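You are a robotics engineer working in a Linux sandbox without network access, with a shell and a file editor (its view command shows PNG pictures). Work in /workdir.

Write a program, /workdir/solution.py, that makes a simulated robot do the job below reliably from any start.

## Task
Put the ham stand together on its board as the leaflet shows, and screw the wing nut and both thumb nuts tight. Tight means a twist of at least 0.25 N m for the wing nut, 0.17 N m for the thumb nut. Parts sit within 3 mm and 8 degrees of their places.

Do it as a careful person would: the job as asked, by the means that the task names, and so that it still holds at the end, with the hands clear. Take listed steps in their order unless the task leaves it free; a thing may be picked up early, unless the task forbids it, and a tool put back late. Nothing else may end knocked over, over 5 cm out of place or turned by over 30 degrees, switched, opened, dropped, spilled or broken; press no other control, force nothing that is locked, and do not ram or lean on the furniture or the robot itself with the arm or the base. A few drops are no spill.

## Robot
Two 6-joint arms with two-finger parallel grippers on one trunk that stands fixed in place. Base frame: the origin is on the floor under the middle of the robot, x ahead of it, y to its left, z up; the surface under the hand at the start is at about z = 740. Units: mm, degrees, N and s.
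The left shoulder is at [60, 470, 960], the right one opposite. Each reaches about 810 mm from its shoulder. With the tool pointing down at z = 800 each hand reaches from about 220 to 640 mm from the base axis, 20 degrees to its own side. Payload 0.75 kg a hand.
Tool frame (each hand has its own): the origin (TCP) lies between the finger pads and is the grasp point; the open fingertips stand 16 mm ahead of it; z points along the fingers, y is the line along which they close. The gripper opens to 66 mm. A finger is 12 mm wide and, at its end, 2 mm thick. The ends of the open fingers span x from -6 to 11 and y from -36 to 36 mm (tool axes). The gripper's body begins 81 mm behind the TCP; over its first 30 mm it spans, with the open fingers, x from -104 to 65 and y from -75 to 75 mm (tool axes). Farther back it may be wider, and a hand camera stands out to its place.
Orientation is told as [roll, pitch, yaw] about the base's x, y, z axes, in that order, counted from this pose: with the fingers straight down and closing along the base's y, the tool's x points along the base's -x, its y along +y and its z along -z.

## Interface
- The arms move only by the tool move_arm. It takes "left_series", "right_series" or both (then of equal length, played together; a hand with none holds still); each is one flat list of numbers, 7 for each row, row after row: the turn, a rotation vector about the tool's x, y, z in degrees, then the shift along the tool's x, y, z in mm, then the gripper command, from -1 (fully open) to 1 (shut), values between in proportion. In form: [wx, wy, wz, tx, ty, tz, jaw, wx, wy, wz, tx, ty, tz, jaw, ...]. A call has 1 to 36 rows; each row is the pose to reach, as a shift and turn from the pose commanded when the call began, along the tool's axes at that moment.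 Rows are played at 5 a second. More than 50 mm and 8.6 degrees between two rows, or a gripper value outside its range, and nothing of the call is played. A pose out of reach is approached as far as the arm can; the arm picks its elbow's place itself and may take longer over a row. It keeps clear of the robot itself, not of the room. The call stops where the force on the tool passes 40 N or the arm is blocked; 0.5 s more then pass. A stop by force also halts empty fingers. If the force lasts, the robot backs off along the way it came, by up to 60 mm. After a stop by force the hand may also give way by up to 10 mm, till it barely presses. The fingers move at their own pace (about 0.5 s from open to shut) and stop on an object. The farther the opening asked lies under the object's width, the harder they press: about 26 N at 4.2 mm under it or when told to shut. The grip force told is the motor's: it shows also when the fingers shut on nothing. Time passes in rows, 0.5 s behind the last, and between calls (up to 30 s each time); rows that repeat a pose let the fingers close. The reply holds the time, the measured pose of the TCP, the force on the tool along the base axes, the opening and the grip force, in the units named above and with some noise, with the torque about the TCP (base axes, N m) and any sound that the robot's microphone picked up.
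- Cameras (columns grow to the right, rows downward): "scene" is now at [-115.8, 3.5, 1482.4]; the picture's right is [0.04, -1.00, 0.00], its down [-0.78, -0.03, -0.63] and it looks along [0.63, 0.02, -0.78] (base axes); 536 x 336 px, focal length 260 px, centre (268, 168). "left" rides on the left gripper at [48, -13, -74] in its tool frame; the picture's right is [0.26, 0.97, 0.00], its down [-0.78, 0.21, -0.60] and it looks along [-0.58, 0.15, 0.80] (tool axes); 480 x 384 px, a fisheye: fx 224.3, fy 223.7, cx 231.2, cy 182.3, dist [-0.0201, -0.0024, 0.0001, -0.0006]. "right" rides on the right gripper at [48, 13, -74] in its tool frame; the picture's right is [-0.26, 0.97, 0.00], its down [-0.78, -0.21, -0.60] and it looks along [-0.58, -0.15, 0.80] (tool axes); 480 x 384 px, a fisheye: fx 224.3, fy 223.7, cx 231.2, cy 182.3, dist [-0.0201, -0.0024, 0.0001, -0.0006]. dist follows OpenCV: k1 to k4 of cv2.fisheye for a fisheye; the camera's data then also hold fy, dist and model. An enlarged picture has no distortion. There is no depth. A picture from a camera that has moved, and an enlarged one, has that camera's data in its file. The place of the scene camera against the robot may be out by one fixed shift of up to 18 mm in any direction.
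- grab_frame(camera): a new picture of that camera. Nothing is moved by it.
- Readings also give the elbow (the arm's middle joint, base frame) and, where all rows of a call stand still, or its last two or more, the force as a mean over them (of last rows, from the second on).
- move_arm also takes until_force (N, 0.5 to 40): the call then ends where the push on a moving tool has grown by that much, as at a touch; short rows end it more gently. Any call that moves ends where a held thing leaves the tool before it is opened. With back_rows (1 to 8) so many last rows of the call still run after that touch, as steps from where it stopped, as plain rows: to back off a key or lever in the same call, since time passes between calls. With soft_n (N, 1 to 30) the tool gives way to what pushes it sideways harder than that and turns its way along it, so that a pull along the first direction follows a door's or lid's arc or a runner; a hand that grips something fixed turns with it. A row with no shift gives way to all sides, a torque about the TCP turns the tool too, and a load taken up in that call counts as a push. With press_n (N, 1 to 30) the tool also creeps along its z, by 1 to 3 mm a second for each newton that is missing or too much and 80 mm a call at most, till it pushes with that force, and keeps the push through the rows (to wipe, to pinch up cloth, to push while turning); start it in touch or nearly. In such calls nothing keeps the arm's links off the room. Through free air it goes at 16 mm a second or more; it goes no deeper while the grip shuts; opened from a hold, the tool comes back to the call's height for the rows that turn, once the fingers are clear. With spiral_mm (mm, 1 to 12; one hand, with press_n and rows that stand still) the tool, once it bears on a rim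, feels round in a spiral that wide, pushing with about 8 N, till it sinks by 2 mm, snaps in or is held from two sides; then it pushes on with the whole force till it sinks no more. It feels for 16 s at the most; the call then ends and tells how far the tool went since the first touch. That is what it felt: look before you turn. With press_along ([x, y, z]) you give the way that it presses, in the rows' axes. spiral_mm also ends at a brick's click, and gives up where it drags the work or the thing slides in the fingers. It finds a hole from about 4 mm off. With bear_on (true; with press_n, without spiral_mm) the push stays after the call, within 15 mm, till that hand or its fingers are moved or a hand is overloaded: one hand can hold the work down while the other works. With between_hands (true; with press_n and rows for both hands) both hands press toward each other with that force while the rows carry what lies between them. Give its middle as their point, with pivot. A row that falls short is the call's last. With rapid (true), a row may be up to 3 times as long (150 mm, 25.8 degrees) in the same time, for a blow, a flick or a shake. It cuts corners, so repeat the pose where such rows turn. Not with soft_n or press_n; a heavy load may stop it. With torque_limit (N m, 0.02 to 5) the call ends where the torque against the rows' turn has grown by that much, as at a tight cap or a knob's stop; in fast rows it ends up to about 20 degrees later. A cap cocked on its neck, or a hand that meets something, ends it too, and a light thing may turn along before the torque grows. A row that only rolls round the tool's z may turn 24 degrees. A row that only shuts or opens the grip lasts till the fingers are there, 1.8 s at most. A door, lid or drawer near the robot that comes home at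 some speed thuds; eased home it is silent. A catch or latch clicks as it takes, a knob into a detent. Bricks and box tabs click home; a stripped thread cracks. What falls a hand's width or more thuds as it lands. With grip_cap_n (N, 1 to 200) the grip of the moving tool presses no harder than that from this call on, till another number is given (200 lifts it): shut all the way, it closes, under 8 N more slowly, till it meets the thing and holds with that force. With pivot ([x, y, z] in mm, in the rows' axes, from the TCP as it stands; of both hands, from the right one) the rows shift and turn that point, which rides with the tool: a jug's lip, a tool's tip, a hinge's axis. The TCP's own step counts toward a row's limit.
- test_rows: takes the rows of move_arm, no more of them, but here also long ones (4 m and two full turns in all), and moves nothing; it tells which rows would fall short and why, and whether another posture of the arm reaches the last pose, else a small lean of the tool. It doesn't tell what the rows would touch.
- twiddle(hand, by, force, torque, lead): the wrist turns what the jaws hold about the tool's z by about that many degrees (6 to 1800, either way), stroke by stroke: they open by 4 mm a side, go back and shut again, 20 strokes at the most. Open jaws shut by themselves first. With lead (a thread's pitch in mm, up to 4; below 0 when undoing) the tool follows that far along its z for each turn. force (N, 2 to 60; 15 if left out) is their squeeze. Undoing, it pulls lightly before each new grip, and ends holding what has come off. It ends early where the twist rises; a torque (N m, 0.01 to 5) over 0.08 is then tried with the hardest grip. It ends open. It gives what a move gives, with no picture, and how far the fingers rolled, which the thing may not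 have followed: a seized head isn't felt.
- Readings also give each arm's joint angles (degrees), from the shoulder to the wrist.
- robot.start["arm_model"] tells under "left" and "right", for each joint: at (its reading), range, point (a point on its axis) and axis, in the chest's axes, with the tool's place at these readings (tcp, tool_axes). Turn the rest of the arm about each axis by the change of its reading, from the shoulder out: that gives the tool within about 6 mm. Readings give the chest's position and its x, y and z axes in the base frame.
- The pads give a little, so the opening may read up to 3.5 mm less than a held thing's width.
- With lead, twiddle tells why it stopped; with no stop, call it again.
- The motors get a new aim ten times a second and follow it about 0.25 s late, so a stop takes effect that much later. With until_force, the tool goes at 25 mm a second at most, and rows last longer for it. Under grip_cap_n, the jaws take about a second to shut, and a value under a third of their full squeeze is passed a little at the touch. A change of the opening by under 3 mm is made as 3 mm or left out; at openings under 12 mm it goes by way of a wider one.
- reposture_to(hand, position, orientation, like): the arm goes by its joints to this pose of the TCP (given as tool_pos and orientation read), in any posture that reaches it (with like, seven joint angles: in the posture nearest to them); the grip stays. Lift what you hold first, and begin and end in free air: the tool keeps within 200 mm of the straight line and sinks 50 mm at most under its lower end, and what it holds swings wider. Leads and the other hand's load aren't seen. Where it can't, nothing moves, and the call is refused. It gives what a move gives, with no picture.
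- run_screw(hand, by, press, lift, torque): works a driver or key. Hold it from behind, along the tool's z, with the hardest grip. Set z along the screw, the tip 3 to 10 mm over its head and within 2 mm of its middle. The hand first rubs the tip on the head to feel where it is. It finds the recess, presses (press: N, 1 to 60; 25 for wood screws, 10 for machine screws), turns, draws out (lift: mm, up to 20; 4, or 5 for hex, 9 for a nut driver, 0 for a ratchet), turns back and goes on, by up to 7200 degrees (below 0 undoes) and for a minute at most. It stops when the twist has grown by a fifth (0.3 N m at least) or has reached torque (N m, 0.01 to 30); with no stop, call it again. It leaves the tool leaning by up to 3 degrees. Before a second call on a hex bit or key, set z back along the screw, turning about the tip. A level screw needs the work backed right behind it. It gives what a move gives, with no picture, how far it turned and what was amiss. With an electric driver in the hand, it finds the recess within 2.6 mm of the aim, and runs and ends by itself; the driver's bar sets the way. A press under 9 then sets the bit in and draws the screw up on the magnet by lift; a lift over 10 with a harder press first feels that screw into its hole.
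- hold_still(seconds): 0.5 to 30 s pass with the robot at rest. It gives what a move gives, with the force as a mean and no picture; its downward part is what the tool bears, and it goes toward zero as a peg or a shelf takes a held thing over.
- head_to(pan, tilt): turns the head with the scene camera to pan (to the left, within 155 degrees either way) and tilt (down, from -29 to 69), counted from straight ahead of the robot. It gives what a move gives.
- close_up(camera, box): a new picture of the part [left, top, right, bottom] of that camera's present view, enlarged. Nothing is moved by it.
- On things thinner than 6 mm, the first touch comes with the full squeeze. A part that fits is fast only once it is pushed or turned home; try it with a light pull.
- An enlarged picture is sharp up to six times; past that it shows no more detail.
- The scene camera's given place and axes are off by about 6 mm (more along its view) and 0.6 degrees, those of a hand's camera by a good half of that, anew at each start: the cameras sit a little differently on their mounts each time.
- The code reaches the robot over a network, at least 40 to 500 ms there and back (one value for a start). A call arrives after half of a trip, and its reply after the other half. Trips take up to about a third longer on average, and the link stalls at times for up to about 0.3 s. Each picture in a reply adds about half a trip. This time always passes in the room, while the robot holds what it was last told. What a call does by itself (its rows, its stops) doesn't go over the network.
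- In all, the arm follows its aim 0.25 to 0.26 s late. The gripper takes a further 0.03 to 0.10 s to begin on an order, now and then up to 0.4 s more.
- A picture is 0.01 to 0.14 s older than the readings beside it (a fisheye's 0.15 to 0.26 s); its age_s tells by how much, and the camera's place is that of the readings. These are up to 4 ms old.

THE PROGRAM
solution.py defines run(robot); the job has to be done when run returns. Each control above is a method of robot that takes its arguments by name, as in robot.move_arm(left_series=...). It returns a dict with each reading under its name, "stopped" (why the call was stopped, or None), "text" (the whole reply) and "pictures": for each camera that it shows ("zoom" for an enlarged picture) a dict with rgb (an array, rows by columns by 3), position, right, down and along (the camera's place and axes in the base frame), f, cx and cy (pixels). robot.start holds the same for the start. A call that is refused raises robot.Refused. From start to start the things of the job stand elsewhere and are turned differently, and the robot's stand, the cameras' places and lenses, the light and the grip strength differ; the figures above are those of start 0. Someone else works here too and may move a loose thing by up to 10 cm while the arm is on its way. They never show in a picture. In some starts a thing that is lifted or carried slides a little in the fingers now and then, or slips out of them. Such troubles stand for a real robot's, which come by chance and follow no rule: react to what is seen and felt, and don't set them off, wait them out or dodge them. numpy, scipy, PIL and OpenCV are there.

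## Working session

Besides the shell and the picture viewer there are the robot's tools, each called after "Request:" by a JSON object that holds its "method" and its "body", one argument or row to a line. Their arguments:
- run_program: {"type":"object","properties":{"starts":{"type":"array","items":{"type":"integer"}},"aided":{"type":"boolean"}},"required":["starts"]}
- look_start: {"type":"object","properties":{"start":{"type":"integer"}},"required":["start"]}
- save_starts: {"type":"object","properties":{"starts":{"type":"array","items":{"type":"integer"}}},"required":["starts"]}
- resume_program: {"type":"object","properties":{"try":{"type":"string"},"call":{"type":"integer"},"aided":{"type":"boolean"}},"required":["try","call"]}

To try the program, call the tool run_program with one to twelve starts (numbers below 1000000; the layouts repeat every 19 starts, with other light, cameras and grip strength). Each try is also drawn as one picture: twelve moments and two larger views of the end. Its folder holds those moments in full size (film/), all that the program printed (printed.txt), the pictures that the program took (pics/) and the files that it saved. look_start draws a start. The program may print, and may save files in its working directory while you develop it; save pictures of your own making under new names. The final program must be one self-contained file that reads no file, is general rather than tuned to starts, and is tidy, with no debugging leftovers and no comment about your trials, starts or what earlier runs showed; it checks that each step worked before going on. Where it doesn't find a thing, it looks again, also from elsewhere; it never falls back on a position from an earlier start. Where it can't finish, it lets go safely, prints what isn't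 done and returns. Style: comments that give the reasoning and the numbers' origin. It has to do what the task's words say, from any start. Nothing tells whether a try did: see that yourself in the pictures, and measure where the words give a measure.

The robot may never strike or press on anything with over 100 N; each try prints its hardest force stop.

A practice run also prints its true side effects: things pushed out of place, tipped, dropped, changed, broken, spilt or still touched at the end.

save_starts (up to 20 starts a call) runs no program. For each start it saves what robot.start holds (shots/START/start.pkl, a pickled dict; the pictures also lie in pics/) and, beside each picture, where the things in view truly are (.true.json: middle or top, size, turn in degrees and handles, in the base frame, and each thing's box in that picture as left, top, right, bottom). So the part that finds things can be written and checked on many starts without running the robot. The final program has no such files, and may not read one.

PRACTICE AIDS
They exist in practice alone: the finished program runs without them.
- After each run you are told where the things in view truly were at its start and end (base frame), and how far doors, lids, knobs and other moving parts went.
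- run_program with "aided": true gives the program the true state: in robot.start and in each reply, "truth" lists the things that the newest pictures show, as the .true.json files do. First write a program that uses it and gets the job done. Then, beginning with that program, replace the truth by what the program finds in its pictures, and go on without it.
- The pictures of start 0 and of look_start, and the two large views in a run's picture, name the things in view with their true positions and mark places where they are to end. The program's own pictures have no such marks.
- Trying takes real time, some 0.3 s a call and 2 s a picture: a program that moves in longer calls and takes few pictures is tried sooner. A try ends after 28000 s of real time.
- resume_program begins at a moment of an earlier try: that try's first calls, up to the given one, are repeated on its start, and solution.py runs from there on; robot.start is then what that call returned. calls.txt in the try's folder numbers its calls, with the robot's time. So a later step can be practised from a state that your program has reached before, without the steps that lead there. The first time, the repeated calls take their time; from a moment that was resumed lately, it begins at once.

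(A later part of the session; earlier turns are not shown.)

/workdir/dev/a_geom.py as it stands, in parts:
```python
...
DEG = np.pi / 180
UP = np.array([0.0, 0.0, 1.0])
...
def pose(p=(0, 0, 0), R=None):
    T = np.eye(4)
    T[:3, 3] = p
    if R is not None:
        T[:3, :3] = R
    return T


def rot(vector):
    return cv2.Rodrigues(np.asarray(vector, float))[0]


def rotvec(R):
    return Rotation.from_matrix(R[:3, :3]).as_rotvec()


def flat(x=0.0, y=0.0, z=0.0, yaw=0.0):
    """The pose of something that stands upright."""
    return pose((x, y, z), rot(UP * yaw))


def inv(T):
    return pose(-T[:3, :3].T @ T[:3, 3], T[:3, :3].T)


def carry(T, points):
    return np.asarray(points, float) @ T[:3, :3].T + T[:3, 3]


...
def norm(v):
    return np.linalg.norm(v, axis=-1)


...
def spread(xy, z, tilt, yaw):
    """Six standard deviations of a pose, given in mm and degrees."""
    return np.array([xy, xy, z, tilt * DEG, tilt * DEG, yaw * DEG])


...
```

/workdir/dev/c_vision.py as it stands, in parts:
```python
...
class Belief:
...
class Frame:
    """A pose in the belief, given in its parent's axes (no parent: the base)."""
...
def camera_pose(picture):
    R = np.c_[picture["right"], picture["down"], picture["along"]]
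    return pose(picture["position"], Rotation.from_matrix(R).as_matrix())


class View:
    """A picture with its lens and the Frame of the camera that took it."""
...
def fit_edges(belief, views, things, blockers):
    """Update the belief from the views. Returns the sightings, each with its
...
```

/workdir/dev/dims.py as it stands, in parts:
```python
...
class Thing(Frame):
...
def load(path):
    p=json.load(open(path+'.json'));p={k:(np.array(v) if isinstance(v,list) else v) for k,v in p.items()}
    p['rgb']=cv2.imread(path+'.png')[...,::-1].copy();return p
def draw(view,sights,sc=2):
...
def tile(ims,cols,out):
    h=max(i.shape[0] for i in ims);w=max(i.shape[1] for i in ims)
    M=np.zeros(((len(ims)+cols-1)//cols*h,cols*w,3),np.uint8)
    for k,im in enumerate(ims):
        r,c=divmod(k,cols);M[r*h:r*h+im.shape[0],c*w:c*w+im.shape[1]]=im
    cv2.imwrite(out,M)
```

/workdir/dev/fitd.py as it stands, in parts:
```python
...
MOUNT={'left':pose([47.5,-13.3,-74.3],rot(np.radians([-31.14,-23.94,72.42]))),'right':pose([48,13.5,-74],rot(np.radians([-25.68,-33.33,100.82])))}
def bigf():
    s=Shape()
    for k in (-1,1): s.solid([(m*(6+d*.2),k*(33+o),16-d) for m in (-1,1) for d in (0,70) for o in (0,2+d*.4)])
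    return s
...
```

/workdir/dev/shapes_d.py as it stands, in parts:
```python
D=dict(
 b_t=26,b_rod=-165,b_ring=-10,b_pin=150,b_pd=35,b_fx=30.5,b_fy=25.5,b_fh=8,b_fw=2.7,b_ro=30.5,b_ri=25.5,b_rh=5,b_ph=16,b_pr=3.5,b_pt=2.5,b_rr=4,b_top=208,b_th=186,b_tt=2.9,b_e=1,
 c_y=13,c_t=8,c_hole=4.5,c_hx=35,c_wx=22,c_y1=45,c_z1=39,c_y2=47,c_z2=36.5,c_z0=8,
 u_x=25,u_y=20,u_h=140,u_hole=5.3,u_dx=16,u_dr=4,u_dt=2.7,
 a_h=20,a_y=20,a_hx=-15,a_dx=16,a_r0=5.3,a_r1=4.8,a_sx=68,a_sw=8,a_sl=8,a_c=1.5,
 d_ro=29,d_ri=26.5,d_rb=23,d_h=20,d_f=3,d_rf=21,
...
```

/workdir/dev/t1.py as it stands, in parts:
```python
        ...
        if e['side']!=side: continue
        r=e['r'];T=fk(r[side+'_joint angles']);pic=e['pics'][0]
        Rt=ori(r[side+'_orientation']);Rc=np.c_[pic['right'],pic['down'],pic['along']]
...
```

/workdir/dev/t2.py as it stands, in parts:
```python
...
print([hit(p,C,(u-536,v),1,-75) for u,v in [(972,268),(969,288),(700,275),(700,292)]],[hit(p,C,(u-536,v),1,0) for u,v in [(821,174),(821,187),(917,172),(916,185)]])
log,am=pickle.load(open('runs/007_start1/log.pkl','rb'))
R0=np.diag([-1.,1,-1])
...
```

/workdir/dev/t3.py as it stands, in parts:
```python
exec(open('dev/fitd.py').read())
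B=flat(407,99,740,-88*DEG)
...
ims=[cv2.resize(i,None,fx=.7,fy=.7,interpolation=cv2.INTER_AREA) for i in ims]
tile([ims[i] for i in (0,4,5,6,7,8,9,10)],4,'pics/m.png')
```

View /workdir/pics/m2.png

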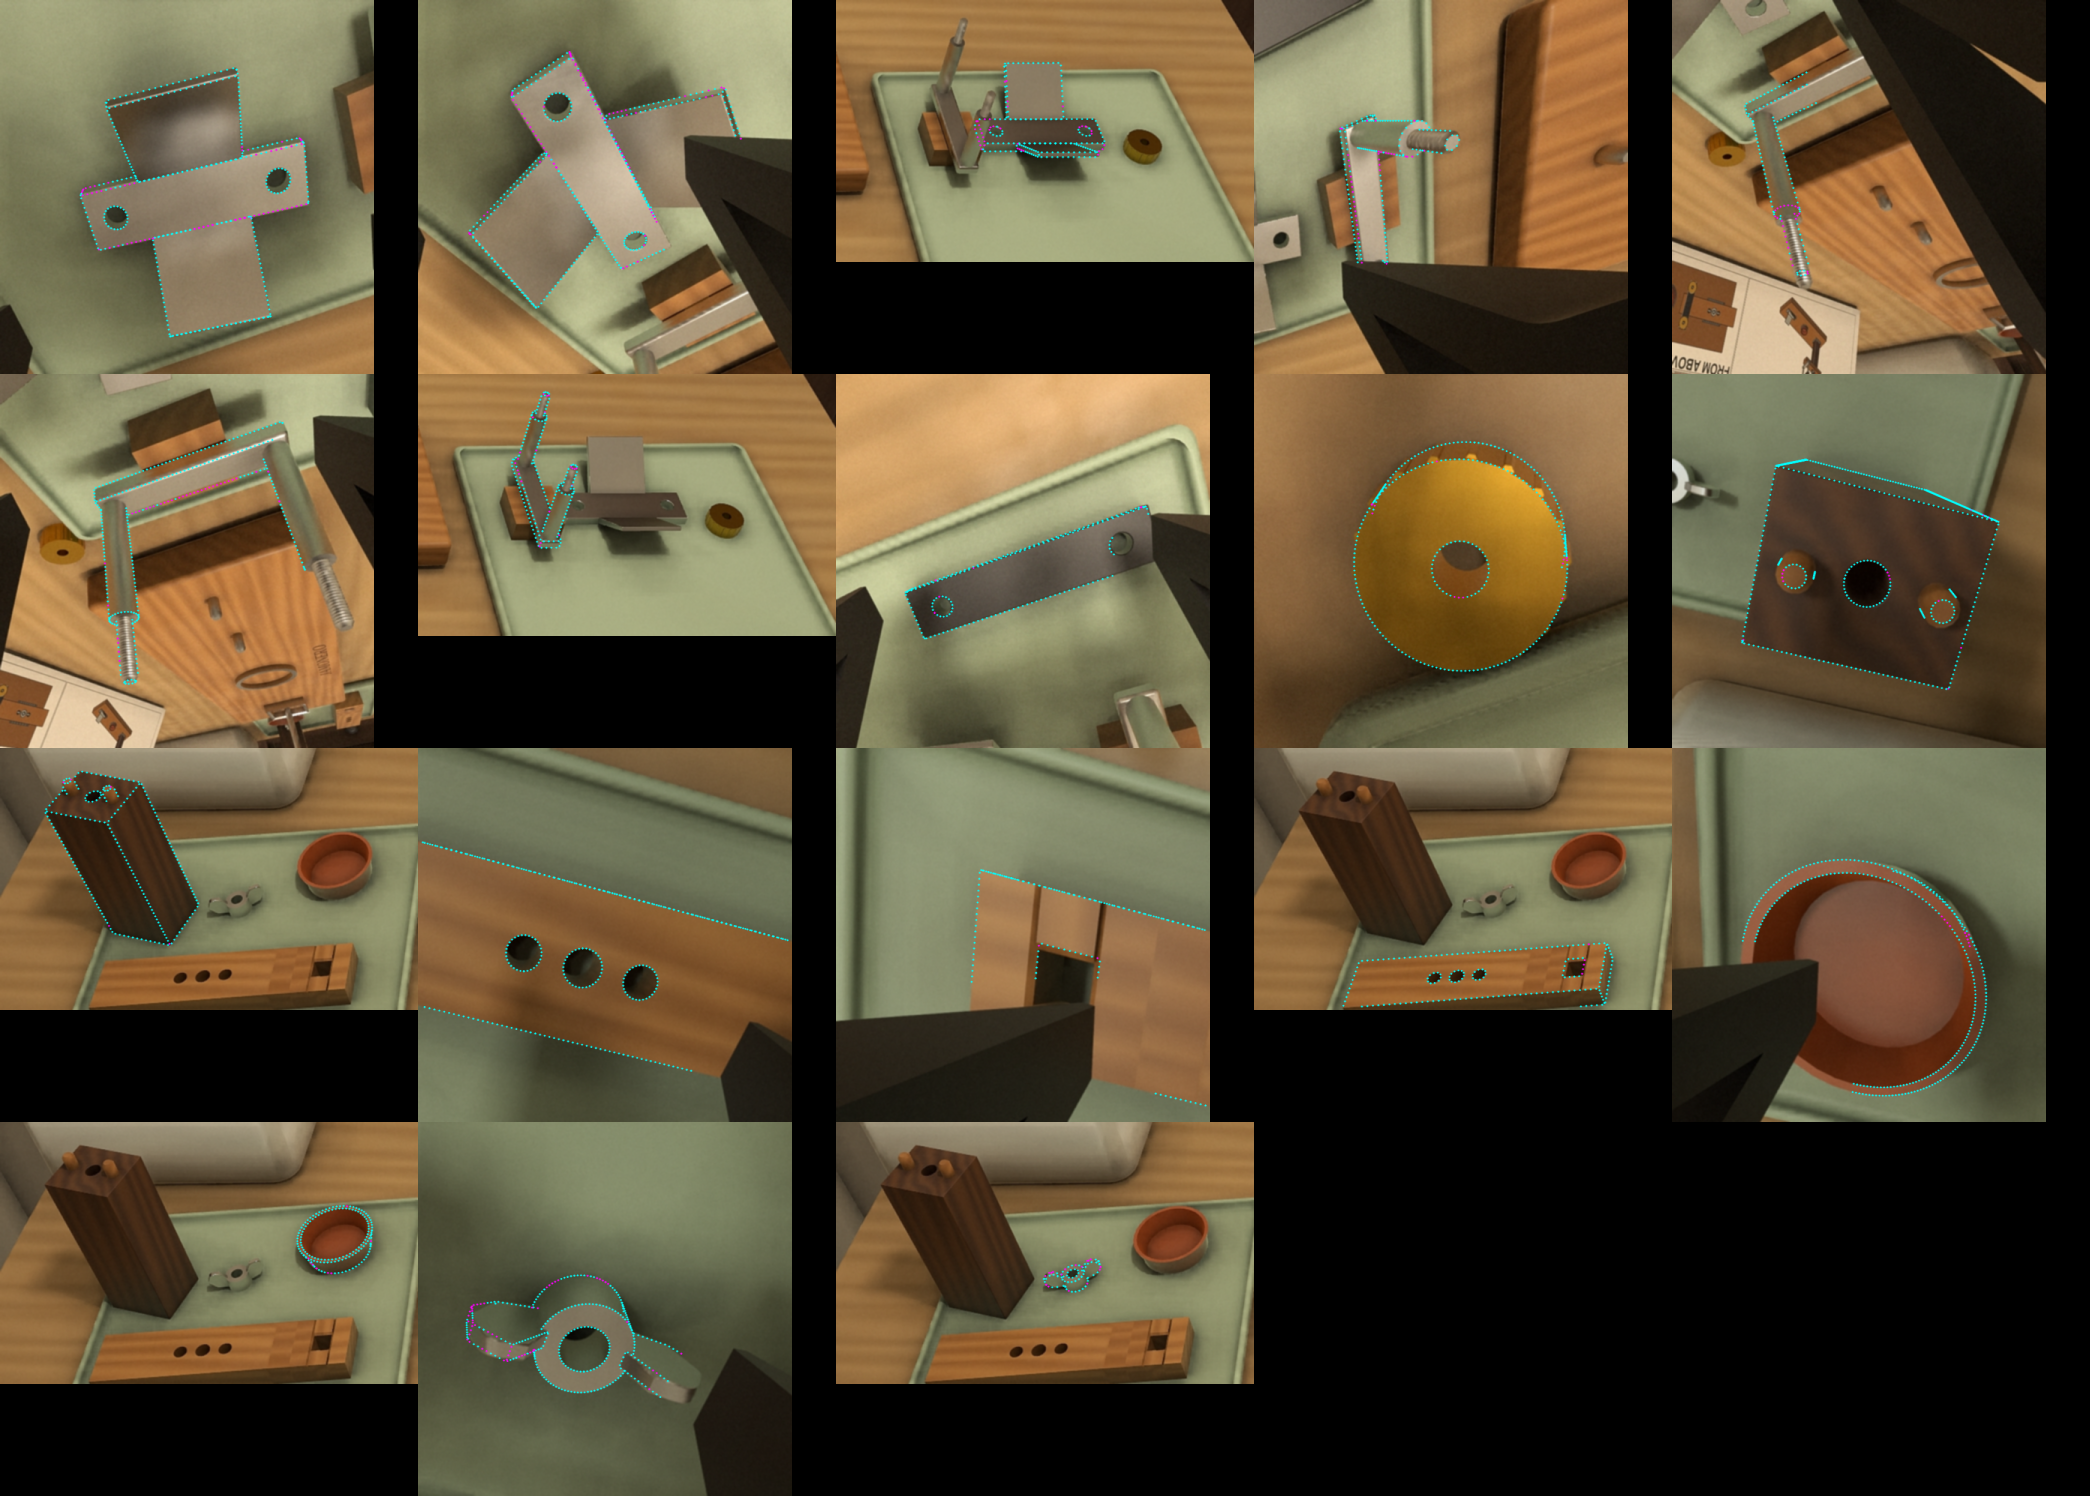

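```bash
cd /workdir; cat >> dev/shapes_d.py <<'E'
D.update(b_t=26,b_rod=-165,b_ring=-10,b_pin=150,b_pd=35,b_fx=29.5,b_fy=24.5,b_fh=10.5,b_fw=2.1,b_ro=30.9,b_ri=26,b_rh=6.3,b_ph=15.7,b_pr=3.9,b_pt=2.45,b_rr=3.9,b_top=208,b_tt=2.9,
 c_y=12.1,c_t=10,c_hole=5,c_hx=35,c_wx=22,c_y1=45.1,c_z1=39.5,c_y2=47,c_z2=36.8,c_z0=9.8,y_z1=26,y_x=7.6,y_p=36,y_pr=5.5,y_sh=80,y_sr=3,y_tt=2.05,y_top=104,k_hx=36,k_r=4.1,n_hole=3.2,
 u_hole=5.25,u_dt=2.5,a_r0=5.1,a_r1=4.6,a_sx=70,a_sw=8,a_sl=8,d_ri=26.4,d_rb=24,w_rt=8.5,w_hole=4.3)
E
cat > dev/t5.py <<'E'
exec(open('dev/fitd.py').read())
log,am=pickle.load(open('runs/007_start1/log.pkl','rb'))
R0=np.diag([-1.,1,-1])
b=Belief()
def th(f,x,y,z,yaw,s=1): return Thing(b,f(),flat(x,y,z,yaw*DEG),spread(.3*s,.01,.01,.3*s))
things=[th(board,407,99,740,-88,.01),th(cradle,392,-288,746,81,8),th(dish,413,385,746,0,8),th(upright,418,530,746,-90,8),th(arm,318,470,746,-90,8),th(yoke,393,-205,748,-90,8),th(bar,300,-230,746,-90,8),th(nut,481,-160,740,0,8),th(tray,368,-280,740,-90,8),th(tray,368,460,740,-90,8)]
cam=Frame(b,np.eye(4),np.ones(6));fing=Thing(b,bigf(),np.eye(4),np.ones(6)*1e-6,cam);fing.veil=6
out=[];ims=[]
for e in log:
    s=e['side']
    if s=='scene' or len(e['pics'])>1: continue
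    p=e['pics'][0];cam.put(camera_pose(p),spread(8,6,2.5,2.5));fing.value=inv(MOUNT[s])
    v=View(p,cam);S=fit_edges(b,[v],things,things+[fing])
    d=inv(camera_pose(p))@cam.T
    n=sum(len(x.points) for x in S);sup=sum(x.matched.sum() for x in S)/n
    sd=np.sqrt(np.diag(b.cov)[cam.at])
    W=cam.T@inv(camera_pose(p))
    print(s,e['r'][s+'_joint angles'],n,round(sup,2),cam.T[:3,3]-p['position'],np.degrees(rotvec(W)),sd[:3].max().round(2),np.degrees(sd[3:].max()).round(2))
    out.append((s,camera_pose(p),cam.T,b.cov[np.ix_(cam.at,cam.at)],e['r'],sup));ims.append(draw(v,S,1))
pickle.dump(out,open('dev/cams.pkl','wb'));tile(ims[::4],4,'pics/m.png')
E
python3 dev/t5.py
```

```text
left [65.5, 39.9, 0.0, 63.9, -26.6, 83.3, 90.1] 395 0.83 [ 4.73 10.53 -3.89] [1.65 2.61 0.14] 1.6 0.4
left [41.5, 13.9, 0.0, 96.9, 28.3, 59.8, -56.1] 356 0.79 [ 6.79  5.02 -7.62] [-1.73  1.59 -1.16] 1.66 0.34
left [64.1, 35.0, 0.0, 59.7, -26.8, 75.4, 69.3] 358 0.81 [ 5.99 10.27 -5.58] [ 1.55  2.12 -0.08] 1.34 0.29
left [67.0, 26.8, 0.0, 86.0, -20.9, 67.2, 81.8] 334 0.89 [ 6.39 10.08 -4.97] [1.78 2.15 0.13] 1.57 0.36
left [52.1, 16.8, 0.0, 81.5, 9.2, 64.9, -38.2] 362 0.79 [ 7.31  8.17 -5.78] [-0.55  1.88 -1.17] 1.74 0.27
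left [52.0, 25.6, 0.0, 82.3, 5.5, 61.7, -10.2] 241 0.83 [ 5.77  7.49 -6.1 ] [-0.07  1.57 -0.84] 1.47 0.29
left [53.5, 7.3, 0.0, 95.9, -5.2, 64.5, 35.3] 404 0.74 [ 7.14 11.2  -3.89] [ 0.28  2.38 -0.83] 1.28 0.25
left [57.2, 34.2, 0.0, 63.1, -4.0, 85.9, -20.0] 406 0.83 [ 8.44 10.61 -5.43] [-0.37  2.49 -1.09] 1.2 0.24
left [68.2, -1.5, 0.0, 113.7, -27.7, 49.2, 74.2] 497 0.71 [ 9.07 10.69 -4.23] [1.5  1.67 0.39] 1.2 0.23
left [58.3, 37.0, 0.0, 57.3, 7.4, 90.9, -9.1] 397 0.81 [ 7.51 10.54 -4.63] [-0.5   2.25 -1.37] 1.23 0.21
left [60.8, 36.2, 0.0, 67.0, -3.8, 79.2, 17.9] 249 0.77 [ 2.98  6.43 -4.36] [ 1.15  1.25 -0.63] 2.16 0.44
left [63.9, 14.6, 0.0, 97.8, -19.2, 72.7, 80.0] 299 0.78 [ 0.93  8.21 -4.92] [1.59 1.44 0.19] 2.05 0.42
left [59.5, 10.1, 0.0, 101.4, -19.4, 62.5, 42.0] 338 0.72 [3.79 9.43 1.96] [0.51 1.96 0.01] 1.53 0.29
left [53.9, 27.1, 0.0, 69.0, -9.7, 75.6, 21.6] 264 0.86 [ 6.34 10.1  -3.04] [ 0.46  2.3  -0.88] 2.09 0.51
right [60.1, 51.1, 0.0, 25.7, 0.8, 113.4, -21.4] 504 0.79 [-1.1   3.12 -5.08] [ 0.24 -0.68 -5.72] 1.01 0.16
right [49.2, 36.5, 0.0, 74.2, 31.8, 47.2, -46.0] 395 0.67 [-4.58  3.77  2.89] [ 0.23  1.97 -5.85] 1.12 0.22
right [67.9, 31.5, 0.0, 58.3, -5.1, 81.1, -2.1] 365 0.81 [-1.18  3.21 -4.75] [ 1.77  0.6  -5.93] 1.58 0.22
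right [55.3, 42.6, 0.0, 50.4, 6.4, 77.9, 14.3] 242 0.77 [-2.1   0.56 -3.52] [ 1.67  0.28 -6.15] 2.59 0.59
right [73.7, 38.1, 0.0, 54.4, -20.6, 97.5, 91.4] 325 0.81 [ 6.03  2.84 -4.9 ] [ 1.35 -1.03 -5.8 ] 1.35 0.21
right [64.8, 38.0, 0.0, 52.1, -27.9, 94.0, 78.6] 347 0.84 [ 5.25  1.7  -1.7 ] [ 2.43 -1.03 -5.44] 1.09 0.2
right [61.2, 29.0, 0.0, 61.9, -4.3, 93.4, 19.2] 329 0.81 [ 2.71  6.21 -4.99] [ 0.35 -0.32 -6.06] 1.28 0.22
right [53.6, 25.2, 0.0, 84.8, -9.7, 59.2, 45.1] 450 0.84 [ 3.95  6.01 -3.82] [ 1.25  0.31 -6.38] 0.62 0.17
right [58.3, 24.3, 0.0, 86.2, -15.8, 47.7, 41.4] 395 0.8 [ 4.57  3.91 -1.52] [ 2.69  1.62 -5.82] 0.74 0.2
right [55.0, 19.6, 0.0, 88.9, -15.4, 47.2, 19.6] 279 0.84 [ 1.76  3.91 -4.24] [ 3.23  1.1  -5.56] 2.01 0.51
right [59.1, 39.5, 0.0, 60.2, 7.6, 76.1, -12.7] 393 0.8 [-0.44  4.71 -4.4 ] [ 0.43  0.89 -6.13] 1.13 0.21
right [61.2, 23.4, 0.0, 87.6, 4.5, 69.9, 7.8] 424 0.73 [-0.89  6.92 -2.69] [ 0.17 -0.09 -6.53] 0.76 0.16
right [49.9, 27.6, 0.0, 64.2, -4.0, 87.5, 63.0] 376 0.78 [ 6.28 -0.31 -0.67] [ 1.18  0.42 -6.24] 1.01 0.2
right [59.3, 44.0, 0.0, 37.6, 6.1, 94.2, 46.5] 419 0.85 [ 3.47  4.8  -3.28] [-0.15  0.91 -6.04] 1.14 0.22
```

View /workdir/pics/m.png

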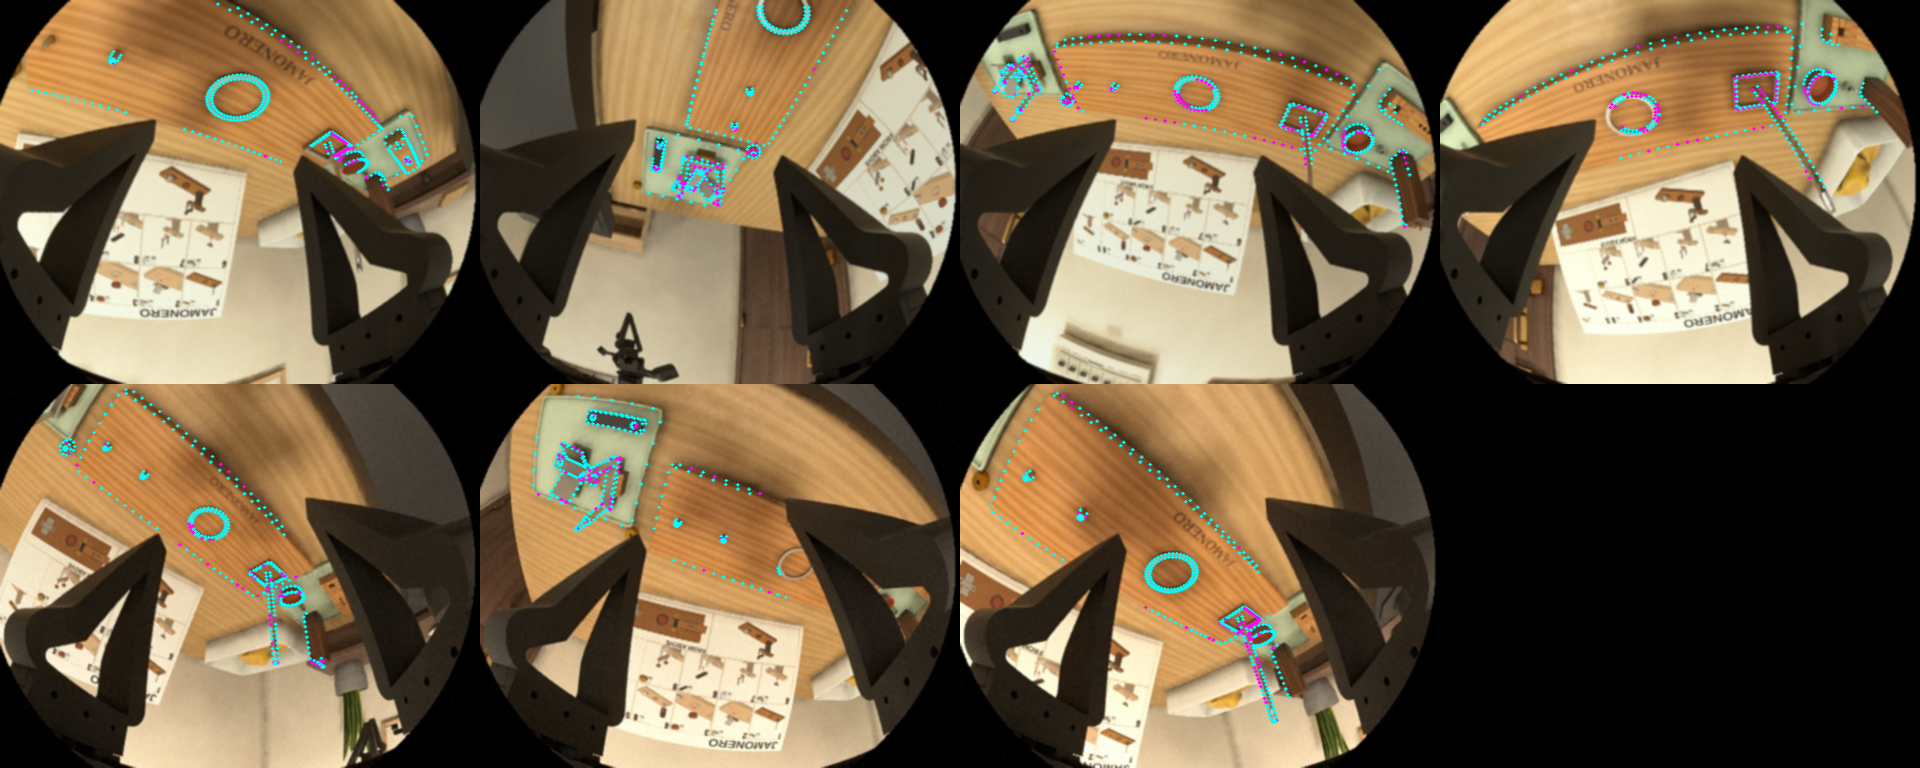

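```bash
cd /workdir; cat > dev/kin.py <<'E'
AX=np.array([[0,0,1],[0,1,0],[0,1,0],[1,0,0],[0,1,0],[1,0,0.]])
LINK=np.array([[0,0,0],[0,0,0],[59.55,0,300],[200,0,0],[100,0,0],[104.7,0,0]])
TIP=pose([95.05,0,0],np.array([[0,0,1],[0,1,0],[-1,0,0.]]))
def chain(sh,q):
    T=pose(sh);out=[]
    for a,l,x in zip(AX,LINK,q):
        T=T@pose(l,rot(a*x));out.append(T)
    return out+[T@TIP]
def ik(sh,T):
    w=T[:3,3]-199.75*T[:3,2]-sh;q0=np.arctan2(w[1],w[0]);r=np.hypot(w[0],w[1]);d=norm(w);U=np.hypot(59.55,300);a0=np.arctan2(59.55,300)
    a=np.arccos((U*U+d*d-9e4)/(2*U*d));e=np.arccos((U*U+9e4-d*d)/(2*U*300))
    q1=np.pi/2-np.arctan2(w[2],r)-a-a0;q2=np.pi/2+a0-e
    M=(rot(UP*q0)@rot([0,q1+q2,0])).T@T[:3,:3]@TIP[:3,:3].T
    return np.array([q0,q1,q2,np.arctan2(M[1,0],-M[2,0]),np.arccos(M[0,0]),np.arctan2(M[0,1],M[0,2])])
SH={'left':np.array([60,470,959.8]),'right':np.array([60,-470,959.8])}
E
cat > dev/t6.py <<'E'
exec(open('dev/fitd.py').read());exec(open('dev/kin.py').read())
out=pickle.load(open(sys.argv[1],'rb'))
def gtorque(fr):
    m=[(1,[30,0,150],.8),(2,[110,0,0],.35),(3,[60,0,0],.4),(4,[50,0,0],.15),(5,[-10,0,30],.65)]
    tau=np.zeros(6)
    for j in range(6):
        for k,c,mass in m:
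            if k>=j: tau[j]+=fr[j][:3,:3]@AX[j]@np.cross(carry(fr[k],c)-fr[j][:3,3],[0,0,-9.81*mass])/1000
    return tau
for side in ('left','right'):
    rows=[o for o in out if o[0]==side]
    qs=np.array([ik(SH[side],o[1]@inv(MOUNT[side])) for o in rows]);taus=np.array([gtorque(chain(SH[side],q)) for q in qs])
    dq=np.sign(np.diff(qs,axis=0,prepend=qs[:1]))
    for use in ((0,0,0),(1,0,0),(1,1,0),(1,0,1),(1,1,1)):
        def res(x,raw=False):
            r=[]
            for o,q,tau,s in zip(rows,qs,taus,dq):
                T=flat(*x[30:32],0,x[32]/100)@chain(SH[side],q+(x[:6]+use[0]*x[12:18]*tau+use[1]*x[18:24]*s+use[2]*x[24:30]*np.tanh(tau/.1))*DEG)[-1]@MOUNT[side]@pose(x[6:9],rot(x[9:12]*DEG))
                d=inv(o[2])@T;d=np.r_[d[:3,3],rotvec(d)]
                r.append(np.r_[d[:3],np.degrees(d[3:])] if raw else np.linalg.solve(np.linalg.cholesky(o[3]+np.diag(spread(.1,.1,.02,.02)**2)),d))
            if raw: return np.array(r)
            return np.r_[np.concatenate(r),x[:6]/3,x[6:9]/3,x[9:12]/.4,x[12:18]/[1,.5,.5,2,2,2],x[18:30]/.7,x[30:33]/.4]
        r=least_squares(res,np.zeros(33),loss='soft_l1');x=r.x
        print(side,use,'cost',round(r.cost,1),'rms',res(x,True).std(0));print('   off',x[:6],'mount',x[6:12],'\n   comp',x[12:18],'back',x[18:24],'play',x[24:30])
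    print(taus.min(0),taus.max(0))
E
python3 dev/t6.py dev/cams.pkl
```

```text
left (0, 0, 0) cost 55.6 rms [1.66 2.42 1.53 0.43 0.32 0.25]
   off [ 1.29  0.23 -0.15 -1.82  1.87  1.84] mount [ 3.74 -2.85  2.31 -0.49 -0.2  -0.15] 
   comp [ 0. -0.  0. -0. -0. -0.] back [ 0.  0. -0. -0. -0.  0.] play [ 0.  0. -0.  0. -0. -0.]
left (1, 0, 0) cost 51.5 rms [1.67 2.38 1.48 0.41 0.31 0.22]
   off [ 1.43 -0.68 -0.12 -1.85  1.71  1.86] mount [ 3.32 -3.46  2.86 -0.55 -0.13 -0.1 ] 
   comp [-0.    0.06  0.15  0.22 -0.16 -0.1 ] back [-0.  0.  0.  0. -0. -0.] play [-0. -0.  0.  0.  0.  0.]
left (1, 1, 0) cost 50.3 rms [1.69 2.38 1.47 0.4  0.31 0.21]
   off [ 1.45 -0.69 -0.45 -1.84  1.75  1.88] mount [ 3.22 -3.4   2.88 -0.54 -0.13 -0.1 ] 
   comp [ 0.    0.06  0.23  0.31 -0.28 -0.02] back [-0.01  0.01  0.02  0.02  0.01 -0.01] play [-0.  0.  0.  0.  0.  0.]
left (1, 0, 1) cost 49.7 rms [1.68 2.37 1.48 0.41 0.3  0.22]
   off [ 1.5  -0.79 -0.06 -1.86  1.72  1.91] mount [ 3.24 -3.5   2.84 -0.52 -0.13 -0.1 ] 
   comp [-0.    0.07  0.16  0.51 -0.13  0.01] back [-0. -0. -0.  0.  0.  0.] play [-0.   -0.04 -0.   -0.09 -0.02  0.01]
left (1, 1, 1) cost 47.9 rms [1.69 2.38 1.49 0.4  0.31 0.22]
   off [ 1.55 -0.86 -0.43 -1.88  1.79  1.93] mount [ 3.17 -3.45  2.91 -0.5  -0.15 -0.12] 
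   comp [ 0.    0.08  0.26  0.68 -0.22  0.03] back [-0.   -0.    0.03  0.02  0.02 -0.02] play [ 0.   -0.05 -0.02 -0.11 -0.03  0.04]
[ 0.    4.78  3.48 -0.46 -0.09 -0.03] [0.   8.23 4.06 0.37 0.33 0.03]
right (0, 0, 0) cost 73.1 rms [1.72 1.83 1.54 0.41 0.3  0.36]
   off [-0.2   0.29 -0.33  0.79 -0.21  5.68] mount [-1.35 -0.12  3.78 -0.44 -0.31 -0.1 ] 
   comp [-0. -0. -0.  0. -0. -0.] back [ 0. -0. -0.  0. -0.  0.] play [-0.  0. -0.  0. -0.  0.]
right (1, 0, 0) cost 71.0 rms [1.72 1.82 1.56 0.41 0.29 0.37]
   off [-0.25 -0.08 -0.22  0.82 -0.24  5.66] mount [-1.25 -0.39  3.58 -0.48 -0.32 -0.11] 
   comp [-0.    0.04  0.   -0.03 -0.07 -0.27] back [-0. -0.  0.  0. -0.  0.] play [-0.  0. -0. -0.  0.  0.]
right (1, 1, 0) cost 66.4 rms [1.75 1.81 1.61 0.4  0.3  0.35]
   off [-0.23 -0.11 -1.07  0.8  -0.16  5.64] mount [-1.36 -0.28  3.69 -0.48 -0.29 -0.1 ] 
   comp [-0.    0.05  0.2   0.13 -0.16  0.4 ] back [0.   0.03 0.06 0.01 0.02 0.04] play [ 0. -0.  0. -0.  0. -0.]
right (1, 0, 1) cost 70.8 rms [1.71 1.81 1.56 0.41 0.29 0.37]
   off [-0.25 -0.12 -0.2   0.81 -0.24  5.66] mount [-1.24 -0.45  3.58 -0.47 -0.32 -0.11] 
   comp [-0.    0.04  0.   -0.04  0.03 -0.03] back [-0. -0.  0. -0. -0.  0.] play [-0.   -0.01 -0.01 -0.   -0.03 -0.04]
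right (1, 1, 1) cost 66.1 rms [1.76 1.81 1.62 0.4  0.3  0.35]
   off [-0.23 -0.11 -1.12  0.81 -0.15  5.63] mount [-1.39 -0.24  3.66 -0.5  -0.29 -0.09] 
   comp [ 0.    0.05  0.22  0.13 -0.3   0.08] back [0.   0.03 0.06 0.01 0.03 0.05] play [-0.   -0.01 -0.06  0.01  0.05  0.08]
[ 0.    7.01  3.63 -0.31 -0.12 -0.03] [0.   8.89 4.05 0.48 0.42 0.03]
```

```bash
cd /workdir; cat dev/a_geom.py dev/kin.py > solution.py; cat >> solution.py <<'E'
import pickle
np.set_printoptions(precision=2,suppress=True,linewidth=200)
R0=np.diag([-1.,1,-1])
def run(robot):
    log=[]
    for side in ('left','right'):
        sh=SH[side];sg=1 if side=='left' else -1
        def rd(r): return pose(r[side+'_tool_pos'],Rotation.from_euler('xyz',r[side+'_orientation'],degrees=True).as_matrix()@R0)
        st=dict(cmd=rd(robot.start))
        def play(qs):
            rows=[]
            for q in qs:
                D=inv(st['cmd'])@chain(sh,q)[-1];rows+=[*np.degrees(rotvec(D)),*D[:3,3],-1]
            r=robot.move_arm(**{side+'_series':[float(x) for x in rows]});st['cmd']=chain(sh,qs[-1])[-1]
            return ik(sh,rd(r))
        for p,lean in (((330,120*sg,1000),0),((350,0,1000),45),((330,400*sg,1050),0))[:3 if sg==1 else 1]:
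            q0=ik(sh,st['cmd']);q1=ik(sh,pose(p,rot(UP*-.7*sg)@rot([0,-lean*DEG,0])@R0))
            play([q0+(q1-q0)*t for t in np.linspace(0,1,20)[1:]])
            c=q1.copy();print(side,p,np.degrees(q1))
            for d in [.5,.5,.1,.1,.1,.1,.1,-.3,-.2,-.1,-.1,-.1,-.1,-.1,-.1,-.1,-.1,-.2,-.3,-.5,0,.8,.5]:
                c=c+d*DEG*np.array([1,1,1,2,2,2]);q=play([c])
                log.append((side,p,c,q));print(d,'pos',np.degrees(q-q1),'lag',np.degrees(c-q))
        q0=ik(sh,st['cmd']);q1=ik(sh,pose((300,420*sg,1080),R0));play([q0+(q1-q0)*t for t in np.linspace(0,1,20)[1:]])
    pickle.dump(log,open('log.pkl','wb'))
E
```

```text
(no output)
```

Request:
{"method": "run_program", "body": {
  "starts": [2]
}}

```text
start 2: the program ran to its end; ended at 97 s after 98 calls; force stops 0; side effects: none; picture: runs/008_start2/film.png
truly, at the start (base frame, mm): ham stand board middle [517.0, -24.0, 844.0], turned -89.0 degrees; hip cradle middle [516.0, -437.0, 765.0], turned -32.0 degrees; drip dish middle [499.0, 278.0, 756.0], turned -173.0 degrees; dark upright middle [518.0, 430.0, 822.0], turned -90.0 degrees; stand arm middle [418.0, 370.0, 756.0], turned -90.0 degrees; hoof yoke middle [493.0, -305.0, 800.0], turned -90.0 degrees; clamp bar middle [323.0, -434.0, 746.0], turned -90.0 degrees; wing nut middle [582.0, 337.0, 753.0], turned 174.0 degrees; thumb nut middle [590.0, -276.0, 746.0], turned -178.0 degrees; thumb nut middle [396.0, -473.0, 752.0], turned -117.0 degrees; upright tray middle [468.0, 360.0, 746.0], turned -90.0 degrees; yoke tray middle [468.0, -380.0, 753.0], turned -90.0 degrees
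truly, at the end (base frame, mm): ham stand board middle [517.0, -24.0, 844.0], turned -89.0 degrees; hip cradle middle [516.0, -437.0, 765.0], turned -32.0 degrees; drip dish middle [499.0, 278.0, 756.0], turned -173.0 degrees; dark upright middle [518.0, 430.0, 822.0], turned -90.0 degrees; stand arm middle [418.0, 370.0, 756.0], turned -90.0 degrees; hoof yoke middle [493.0, -305.0, 800.0], turned -90.0 degrees; clamp bar middle [323.0, -434.0, 746.0], turned -90.0 degrees; wing nut middle [582.0, 337.0, 753.0], turned 174.0 degrees; thumb nut middle [590.0, -276.0, 746.0], turned -178.0 degrees; thumb nut middle [396.0, -473.0, 752.0], turned -117.0 degrees; yoke tray middle [468.0, -380.0, 753.0], turned -90.0 degrees; upright tray middle [468.0, 360.0, 746.0], turned -90.0 degrees
os [ 0.74  0.41  0.72 -0.54  0.26  0.96] lag [-0.74 -0.41 -0.72  0.54 -0.26 -0.96]
-0.3 pos [ 0.63 -0.02  0.39 -1.21 -0.56  0.3 ] lag [-0.93 -0.28 -0.69  0.61 -0.04 -0.9 ]
-0.5 pos [ 0.1  -0.49  0.04 -2.09 -1.45 -0.66] lag [-0.9  -0.31 -0.84  0.49 -0.15 -0.94]
0 pos [-0.03 -0.51  0.01 -2.13 -1.49 -0.78] lag [-0.77 -0.29 -0.81  0.53 -0.11 -0.82]
0.8 pos [ 0.23 -0.46  0.05 -0.98 -0.23  0.37] lag [-0.23  0.46 -0.05  0.98  0.23 -0.37]
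0.5 pos [ 0.69 -0.14  0.55  0.09  0.43  1.28] lag [-0.19  0.64 -0.05  0.91  0.57 -0.28]
right (330, -120, 1000) [ 52.35  16.77 -11.     0.    84.24  12.25]
0.5 pos [ 0.29 -0.05  0.48  0.86  0.61  0.71] lag [0.21 0.55 0.02 0.14 0.39 0.29]
0.5 pos [0.89 0.62 0.7  1.62 1.89 1.57] lag [0.11 0.38 0.3  0.38 0.11 0.43]
0.1 pos [0.91 0.6  0.89 1.92 1.94 2.06] lag [0.19 0.5  0.21 0.28 0.26 0.14]
0.1 pos [1.04 0.76 1.06 2.1  2.28 2.08] lag [0.16 0.44 0.14 0.3  0.12 0.32]
0.1 pos [1.12 1.1  1.03 2.33 2.84 2.15] lag [ 0.18  0.2   0.27  0.27 -0.24  0.45]
0.1 pos [1.14 1.24 1.12 2.62 3.16 2.56] lag [ 0.26  0.16  0.28  0.18 -0.36  0.24]
0.1 pos [1.35 1.22 1.17 2.7  3.   2.66] lag [ 0.15  0.28  0.33  0.3  -0.    0.34]
-0.3 pos [1.35 1.25 1.15 2.32 2.78 2.57] lag [-0.15 -0.05  0.05  0.08 -0.38 -0.17]
-0.2 pos [1.28 1.33 1.06 2.09 2.44 2.21] lag [-0.28 -0.33 -0.06 -0.09 -0.44 -0.21]
-0.1 pos [1.21 1.37 0.89 1.89 2.22 2.15] lag [-0.31 -0.47  0.01 -0.09 -0.42 -0.35]
-0.1 pos [1.11 1.33 0.64 1.65 2.05 1.98] lag [-0.31 -0.53  0.16 -0.05 -0.45 -0.38]
-0.1 pos [1.08 1.33 0.62 1.4  1.93 1.86] lag [-0.38 -0.63  0.08  0.   -0.53 -0.46]
-0.1 pos [0.91 1.32 0.66 1.32 1.2  1.79] lag [-0.31 -0.72 -0.06 -0.12  0.   -0.59]
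-0.1 pos [0.78 1.31 0.62 1.22 1.38 1.27] lag [-0.28 -0.81 -0.12 -0.22 -0.38 -0.27]
-0.1 pos [0.65 1.22 0.74 1.02 0.99 1.26] lag [-0.25 -0.82 -0.34 -0.22 -0.19 -0.46]
-0.1 pos [0.53 1.29 0.54 0.85 0.94 0.75] lag [-0.23 -0.99 -0.24 -0.25 -0.34 -0.15]
-0.1 pos [0.56 1.19 0.58 0.23 0.54 0.84] lag [-0.36 -0.99 -0.38  0.17 -0.14 -0.44]
-0.2 pos [ 0.4   0.91  0.31 -0.01  0.12  0.31] lag [-0.4  -0.91 -0.31  0.01 -0.12 -0.31]
-0.3 pos [ 0.09  0.6   0.19 -0.45 -0.48  0.14] lag [-0.39 -0.9  -0.49 -0.15 -0.12 -0.74]
-0.5 pos [-0.54  0.25 -0.45 -1.63 -1.31 -1.14] lag [-0.26 -1.05 -0.35  0.03 -0.29 -0.46]
0 pos [-0.58  0.18 -0.41 -1.77 -1.47 -1.15] lag [-0.22 -0.98 -0.39  0.17 -0.13 -0.45]
0.8 pos [-0.21  0.16 -0.33 -0.18 -0.2  -0.59] lag [ 0.21 -0.16  0.33  0.18  0.2   0.59]
0.5 pos [ 0.41  0.27 -0.2   0.64  0.91  0.66] lag [0.09 0.23 0.7  0.36 0.09 0.34]
```

```bash
cd /workdir; cat $(ls -d runs/*_start2 | tail -1)/printed.txt | head -72
```

```text
left (330, 120, 1000) [-52.35  16.77 -11.     0.    84.24 -12.25]
0.5 pos [ 0.35 -0.09  0.45  0.83  0.62  0.87] lag [0.15 0.59 0.05 0.17 0.38 0.13]
0.5 pos [0.6  0.7  0.45 1.96 1.96 1.46] lag [0.4  0.3  0.55 0.04 0.04 0.54]
0.1 pos [0.93 0.77 0.65 2.01 2.1  1.81] lag [0.17 0.33 0.45 0.19 0.1  0.39]
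0.1 pos [0.95 0.83 0.87 2.26 2.25 2.21] lag [0.25 0.37 0.33 0.14 0.15 0.19]
0.1 pos [0.99 1.1  0.89 2.52 2.82 2.28] lag [ 0.31  0.2   0.41  0.08 -0.22  0.32]
0.1 pos [1.   1.08 1.15 2.59 2.69 2.17] lag [0.4  0.32 0.25 0.21 0.11 0.63]
0.1 pos [1.01 1.14 1.1  2.9  2.91 2.68] lag [0.49 0.36 0.4  0.1  0.09 0.32]
-0.3 pos [1.06 1.05 1.26 2.42 2.65 2.65] lag [ 0.14  0.15 -0.06 -0.02 -0.25 -0.25]
-0.2 pos [1.06 1.1  1.19 2.16 2.34 2.44] lag [-0.06 -0.1  -0.19 -0.16 -0.34 -0.44]
-0.1 pos [1.08 1.1  1.14 1.81 1.94 2.17] lag [-0.18 -0.2  -0.24 -0.01 -0.14 -0.37]
-0.1 pos [1.03 1.06 0.94 1.83 1.99 2.02] lag [-0.23 -0.26 -0.14 -0.23 -0.39 -0.42]
-0.1 pos [1.05 1.09 0.83 1.49 1.7  1.95] lag [-0.35 -0.39 -0.13 -0.09 -0.3  -0.55]
-0.1 pos [0.99 1.09 0.8  1.08 1.57 1.52] lag [-0.39 -0.49 -0.2   0.12 -0.37 -0.32]
-0.1 pos [0.7  1.04 0.83 1.17 1.1  1.3 ] lag [-0.2  -0.54 -0.33 -0.17 -0.1  -0.3 ]
-0.1 pos [0.54 1.05 0.48 1.1  1.22 1.15] lag [-0.14 -0.65 -0.08 -0.3  -0.42 -0.35]
-0.1 pos [0.53 1.06 0.43 0.7  0.59 0.76] lag [-0.23 -0.76 -0.13 -0.1   0.01 -0.16]
-0.1 pos [0.41 1.06 0.35 0.68 0.77 0.55] lag [-0.21 -0.86 -0.15 -0.28 -0.37 -0.15]
-0.2 pos [0.28 1.09 0.28 0.28 0.23 0.45] lag [-0.28 -1.09 -0.28 -0.28 -0.23 -0.45]
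-0.3 pos [ 0.07  0.7   0.19 -0.45 -0.27 -0.29] lag [-0.37 -1.   -0.49 -0.15 -0.33 -0.31]
-0.5 pos [-0.59  0.21 -0.46 -1.31 -1.19 -1.24] lag [-0.21 -1.01 -0.34 -0.29 -0.41 -0.36]
0 pos [-0.64  0.18 -0.54 -1.55 -1.35 -1.26] lag [-0.16 -0.98 -0.26 -0.05 -0.25 -0.34]
0.8 pos [-0.34  0.18 -0.51 -0.13 -0.   -0.23] lag [ 0.34 -0.18  0.51  0.13  0.    0.23]
0.5 pos [ 0.07  0.21 -0.07  1.1   1.    0.58] lag [ 0.43  0.29  0.57 -0.1  -0.    0.42]
left (350, 0, 1000) [-64.35  15.     3.04  31.56  33.69 -44.74]
0.5 pos [0.27 0.95 0.18 0.91 1.1  0.43] lag [ 0.23 -0.45  0.32  0.09 -0.1   0.57]
0.5 pos [0.92 0.96 0.79 1.47 1.87 2.31] lag [ 0.08  0.04  0.21  0.53  0.13 -0.31]
0.1 pos [0.86 0.98 1.12 2.5  2.03 1.99] lag [ 0.24  0.12 -0.02 -0.3   0.17  0.21]
0.1 pos [0.85 1.   1.06 2.91 2.77 2.08] lag [ 0.35  0.2   0.14 -0.51 -0.37  0.32]
0.1 pos [0.88 1.01 1.1  2.99 2.73 2.1 ] lag [ 0.42  0.29  0.2  -0.39 -0.13  0.5 ]
0.1 pos [1.09 1.02 1.17 2.77 2.84 2.74] lag [ 0.31  0.38  0.23  0.03 -0.04  0.06]
0.1 pos [1.23 1.09 1.21 2.83 2.91 3.01] lag [ 0.27  0.41  0.29  0.17  0.09 -0.01]
-0.3 pos [1.2  1.13 1.19 2.15 2.94 2.88] lag [ 0.    0.07  0.01  0.25 -0.54 -0.48]
-0.2 pos [1.25 1.13 1.19 2.05 2.45 2.44] lag [-0.25 -0.13 -0.19 -0.05 -0.45 -0.44]
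-0.1 pos [1.09 1.13 1.18 2.21 2.26 1.57] lag [-0.19 -0.23 -0.28 -0.41 -0.46  0.23]
-0.1 pos [1.07 1.11 1.19 1.62 1.73 1.71] lag [-0.27 -0.31 -0.39 -0.02 -0.13 -0.11]
-0.1 pos [0.91 1.12 1.11 1.63 1.71 1.52] lag [-0.21 -0.42 -0.41 -0.23 -0.31 -0.12]
-0.1 pos [0.94 1.09 1.12 1.14 1.36 1.64] lag [-0.34 -0.49 -0.52  0.06 -0.16 -0.44]
-0.1 pos [0.66 1.09 0.9  1.48 1.38 0.54] lag [-0.16 -0.59 -0.4  -0.48 -0.38  0.46]
-0.1 pos [0.56 1.03 0.92 1.48 1.15 0.39] lag [-0.16 -0.63 -0.52 -0.68 -0.35  0.41]
-0.1 pos [0.54 1.06 0.88 0.67 0.91 0.53] lag [-0.24 -0.76 -0.58 -0.07 -0.31  0.07]
-0.1 pos [0.46 0.99 0.73 0.54 0.72 0.64] lag [-0.26 -0.79 -0.53 -0.14 -0.32 -0.24]
-0.2 pos [ 0.08  1.01  0.68  0.7   0.32 -0.43] lag [-0.08 -1.01 -0.68 -0.7  -0.32  0.43]
-0.3 pos [-0.07  0.75  0.38 -0.05 -0.21 -0.56] lag [-0.23 -1.05 -0.68 -0.55 -0.39 -0.04]
-0.5 pos [-0.63  0.23 -0.12 -0.87 -1.3  -1.64] lag [-0.17 -1.03 -0.68 -0.73 -0.3   0.04]
0 pos [-0.65  0.21 -0.15 -0.78 -1.35 -1.78] lag [-0.15 -1.01 -0.65 -0.82 -0.25  0.18]
0.8 pos [-0.33  0.24 -0.22  0.13  0.19 -0.71] lag [ 0.33 -0.24  0.22 -0.13 -0.19  0.71]
0.5 pos [0.14 0.26 0.01 1.25 1.15 0.13] lag [ 0.36  0.24  0.49 -0.25 -0.15  0.87]
left (330, 400, 1050) [-14.53 -15.11  18.01   0.    87.1   25.57]
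0.5 pos [0.45 0.19 0.49 0.31 0.62 1.03] lag [ 0.05  0.31  0.01  0.69  0.38 -0.03]
0.5 pos [1.08 0.43 0.88 1.14 1.7  2.21] lag [-0.08  0.57  0.12  0.86  0.3  -0.21]
0.1 pos [1.06 0.63 0.97 1.6  1.85 2.27] lag [ 0.04  0.47  0.13  0.6   0.35 -0.07]
0.1 pos [1.31 0.63 1.19 1.63 2.06 2.51] lag [-0.11  0.57  0.01  0.77  0.34 -0.11]
0.1 pos [1.36 0.71 1.38 1.96 2.19 2.64] lag [-0.06  0.59 -0.08  0.64  0.41 -0.04]
0.1 pos [1.55 0.81 1.52 1.99 2.39 2.82] lag [-0.15  0.59 -0.12  0.81  0.41 -0.02]
0.1 pos [1.62 0.98 1.5  2.36 2.61 3.28] lag [-0.12  0.52 -0.    0.64  0.39 -0.28]
-0.3 pos [1.7  1.08 1.51 1.73 2.41 3.26] lag [-0.5   0.12 -0.31  0.67 -0.01 -0.86]
-0.2 pos [1.63 1.01 1.57 1.35 1.81 2.71] lag [-0.63 -0.01 -0.57  0.65  0.19 -0.71]
-0.1 pos [1.49 1.04 1.54 1.34 1.81 2.57] lag [-0.59 -0.14 -0.64  0.46 -0.01 -0.77]
-0.1 pos [1.49 0.99 1.54 0.96 1.38 2.59] lag [-0.69 -0.19 -0.74  0.64  0.22 -0.99]
-0.1 pos [1.29 0.97 1.45 0.96 1.36 1.9 ] lag [-0.59 -0.27 -0.75  0.44  0.04 -0.5 ]
-0.1 pos [1.28 0.97 1.46 0.64 1.18 1.8 ] lag [-0.68 -0.37 -0.86  0.56  0.02 -0.6 ]
-0.1 pos [1.25 0.83 1.34 0.41 0.99 1.89] lag [-0.75 -0.33 -0.84  0.59  0.01 -0.89]
-0.1 pos [1.1  0.47 1.37 0.26 0.61 1.75] lag [-0.7  -0.07 -0.97  0.54  0.19 -0.95]
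-0.1 pos [1.01 0.45 1.23 0.02 0.55 1.38] lag [-0.71 -0.15 -0.93  0.58  0.05 -0.78]
-0.1 pos [ 0.99  0.5   1.01 -0.35  0.46  1.19] lag [-0.79 -0.3  -0.81  0.75 -0.06 -0.79]
-0.2 pos [ 0.74  0.41  0.72 -0.54  0.26  0.96] lag [-0.74 -0.41 -0.72  0.54 -0.26 -0.96]
-0.3 pos [ 0.63 -0.02  0.39 -1.21 -0.56  0.3 ] lag [-0.93 -0.28 -0.69  0.61 -0.04 -0.9 ]
-0.5 pos [ 0.1  -0.49  0.04 -2.09 -1.45 -0.66] lag [-0.9  -0.31 -0.84  0.49 -0.15 -0.94]
0 pos [-0.03 -0.51  0.01 -2.13 -1.49 -0.78] lag [-0.77 -0.29 -0.81  0.53 -0.11 -0.82]
0.8 pos [ 0.23 -0.46  0.05 -0.98 -0.23  0.37] lag [-0.23  0.46 -0.05  0.98  0.23 -0.37]
0.5 pos [ 0.69 -0.14  0.55  0.09  0.43  1.28] lag [-0.19  0.64 -0.05  0.91  0.57 -0.28]
```

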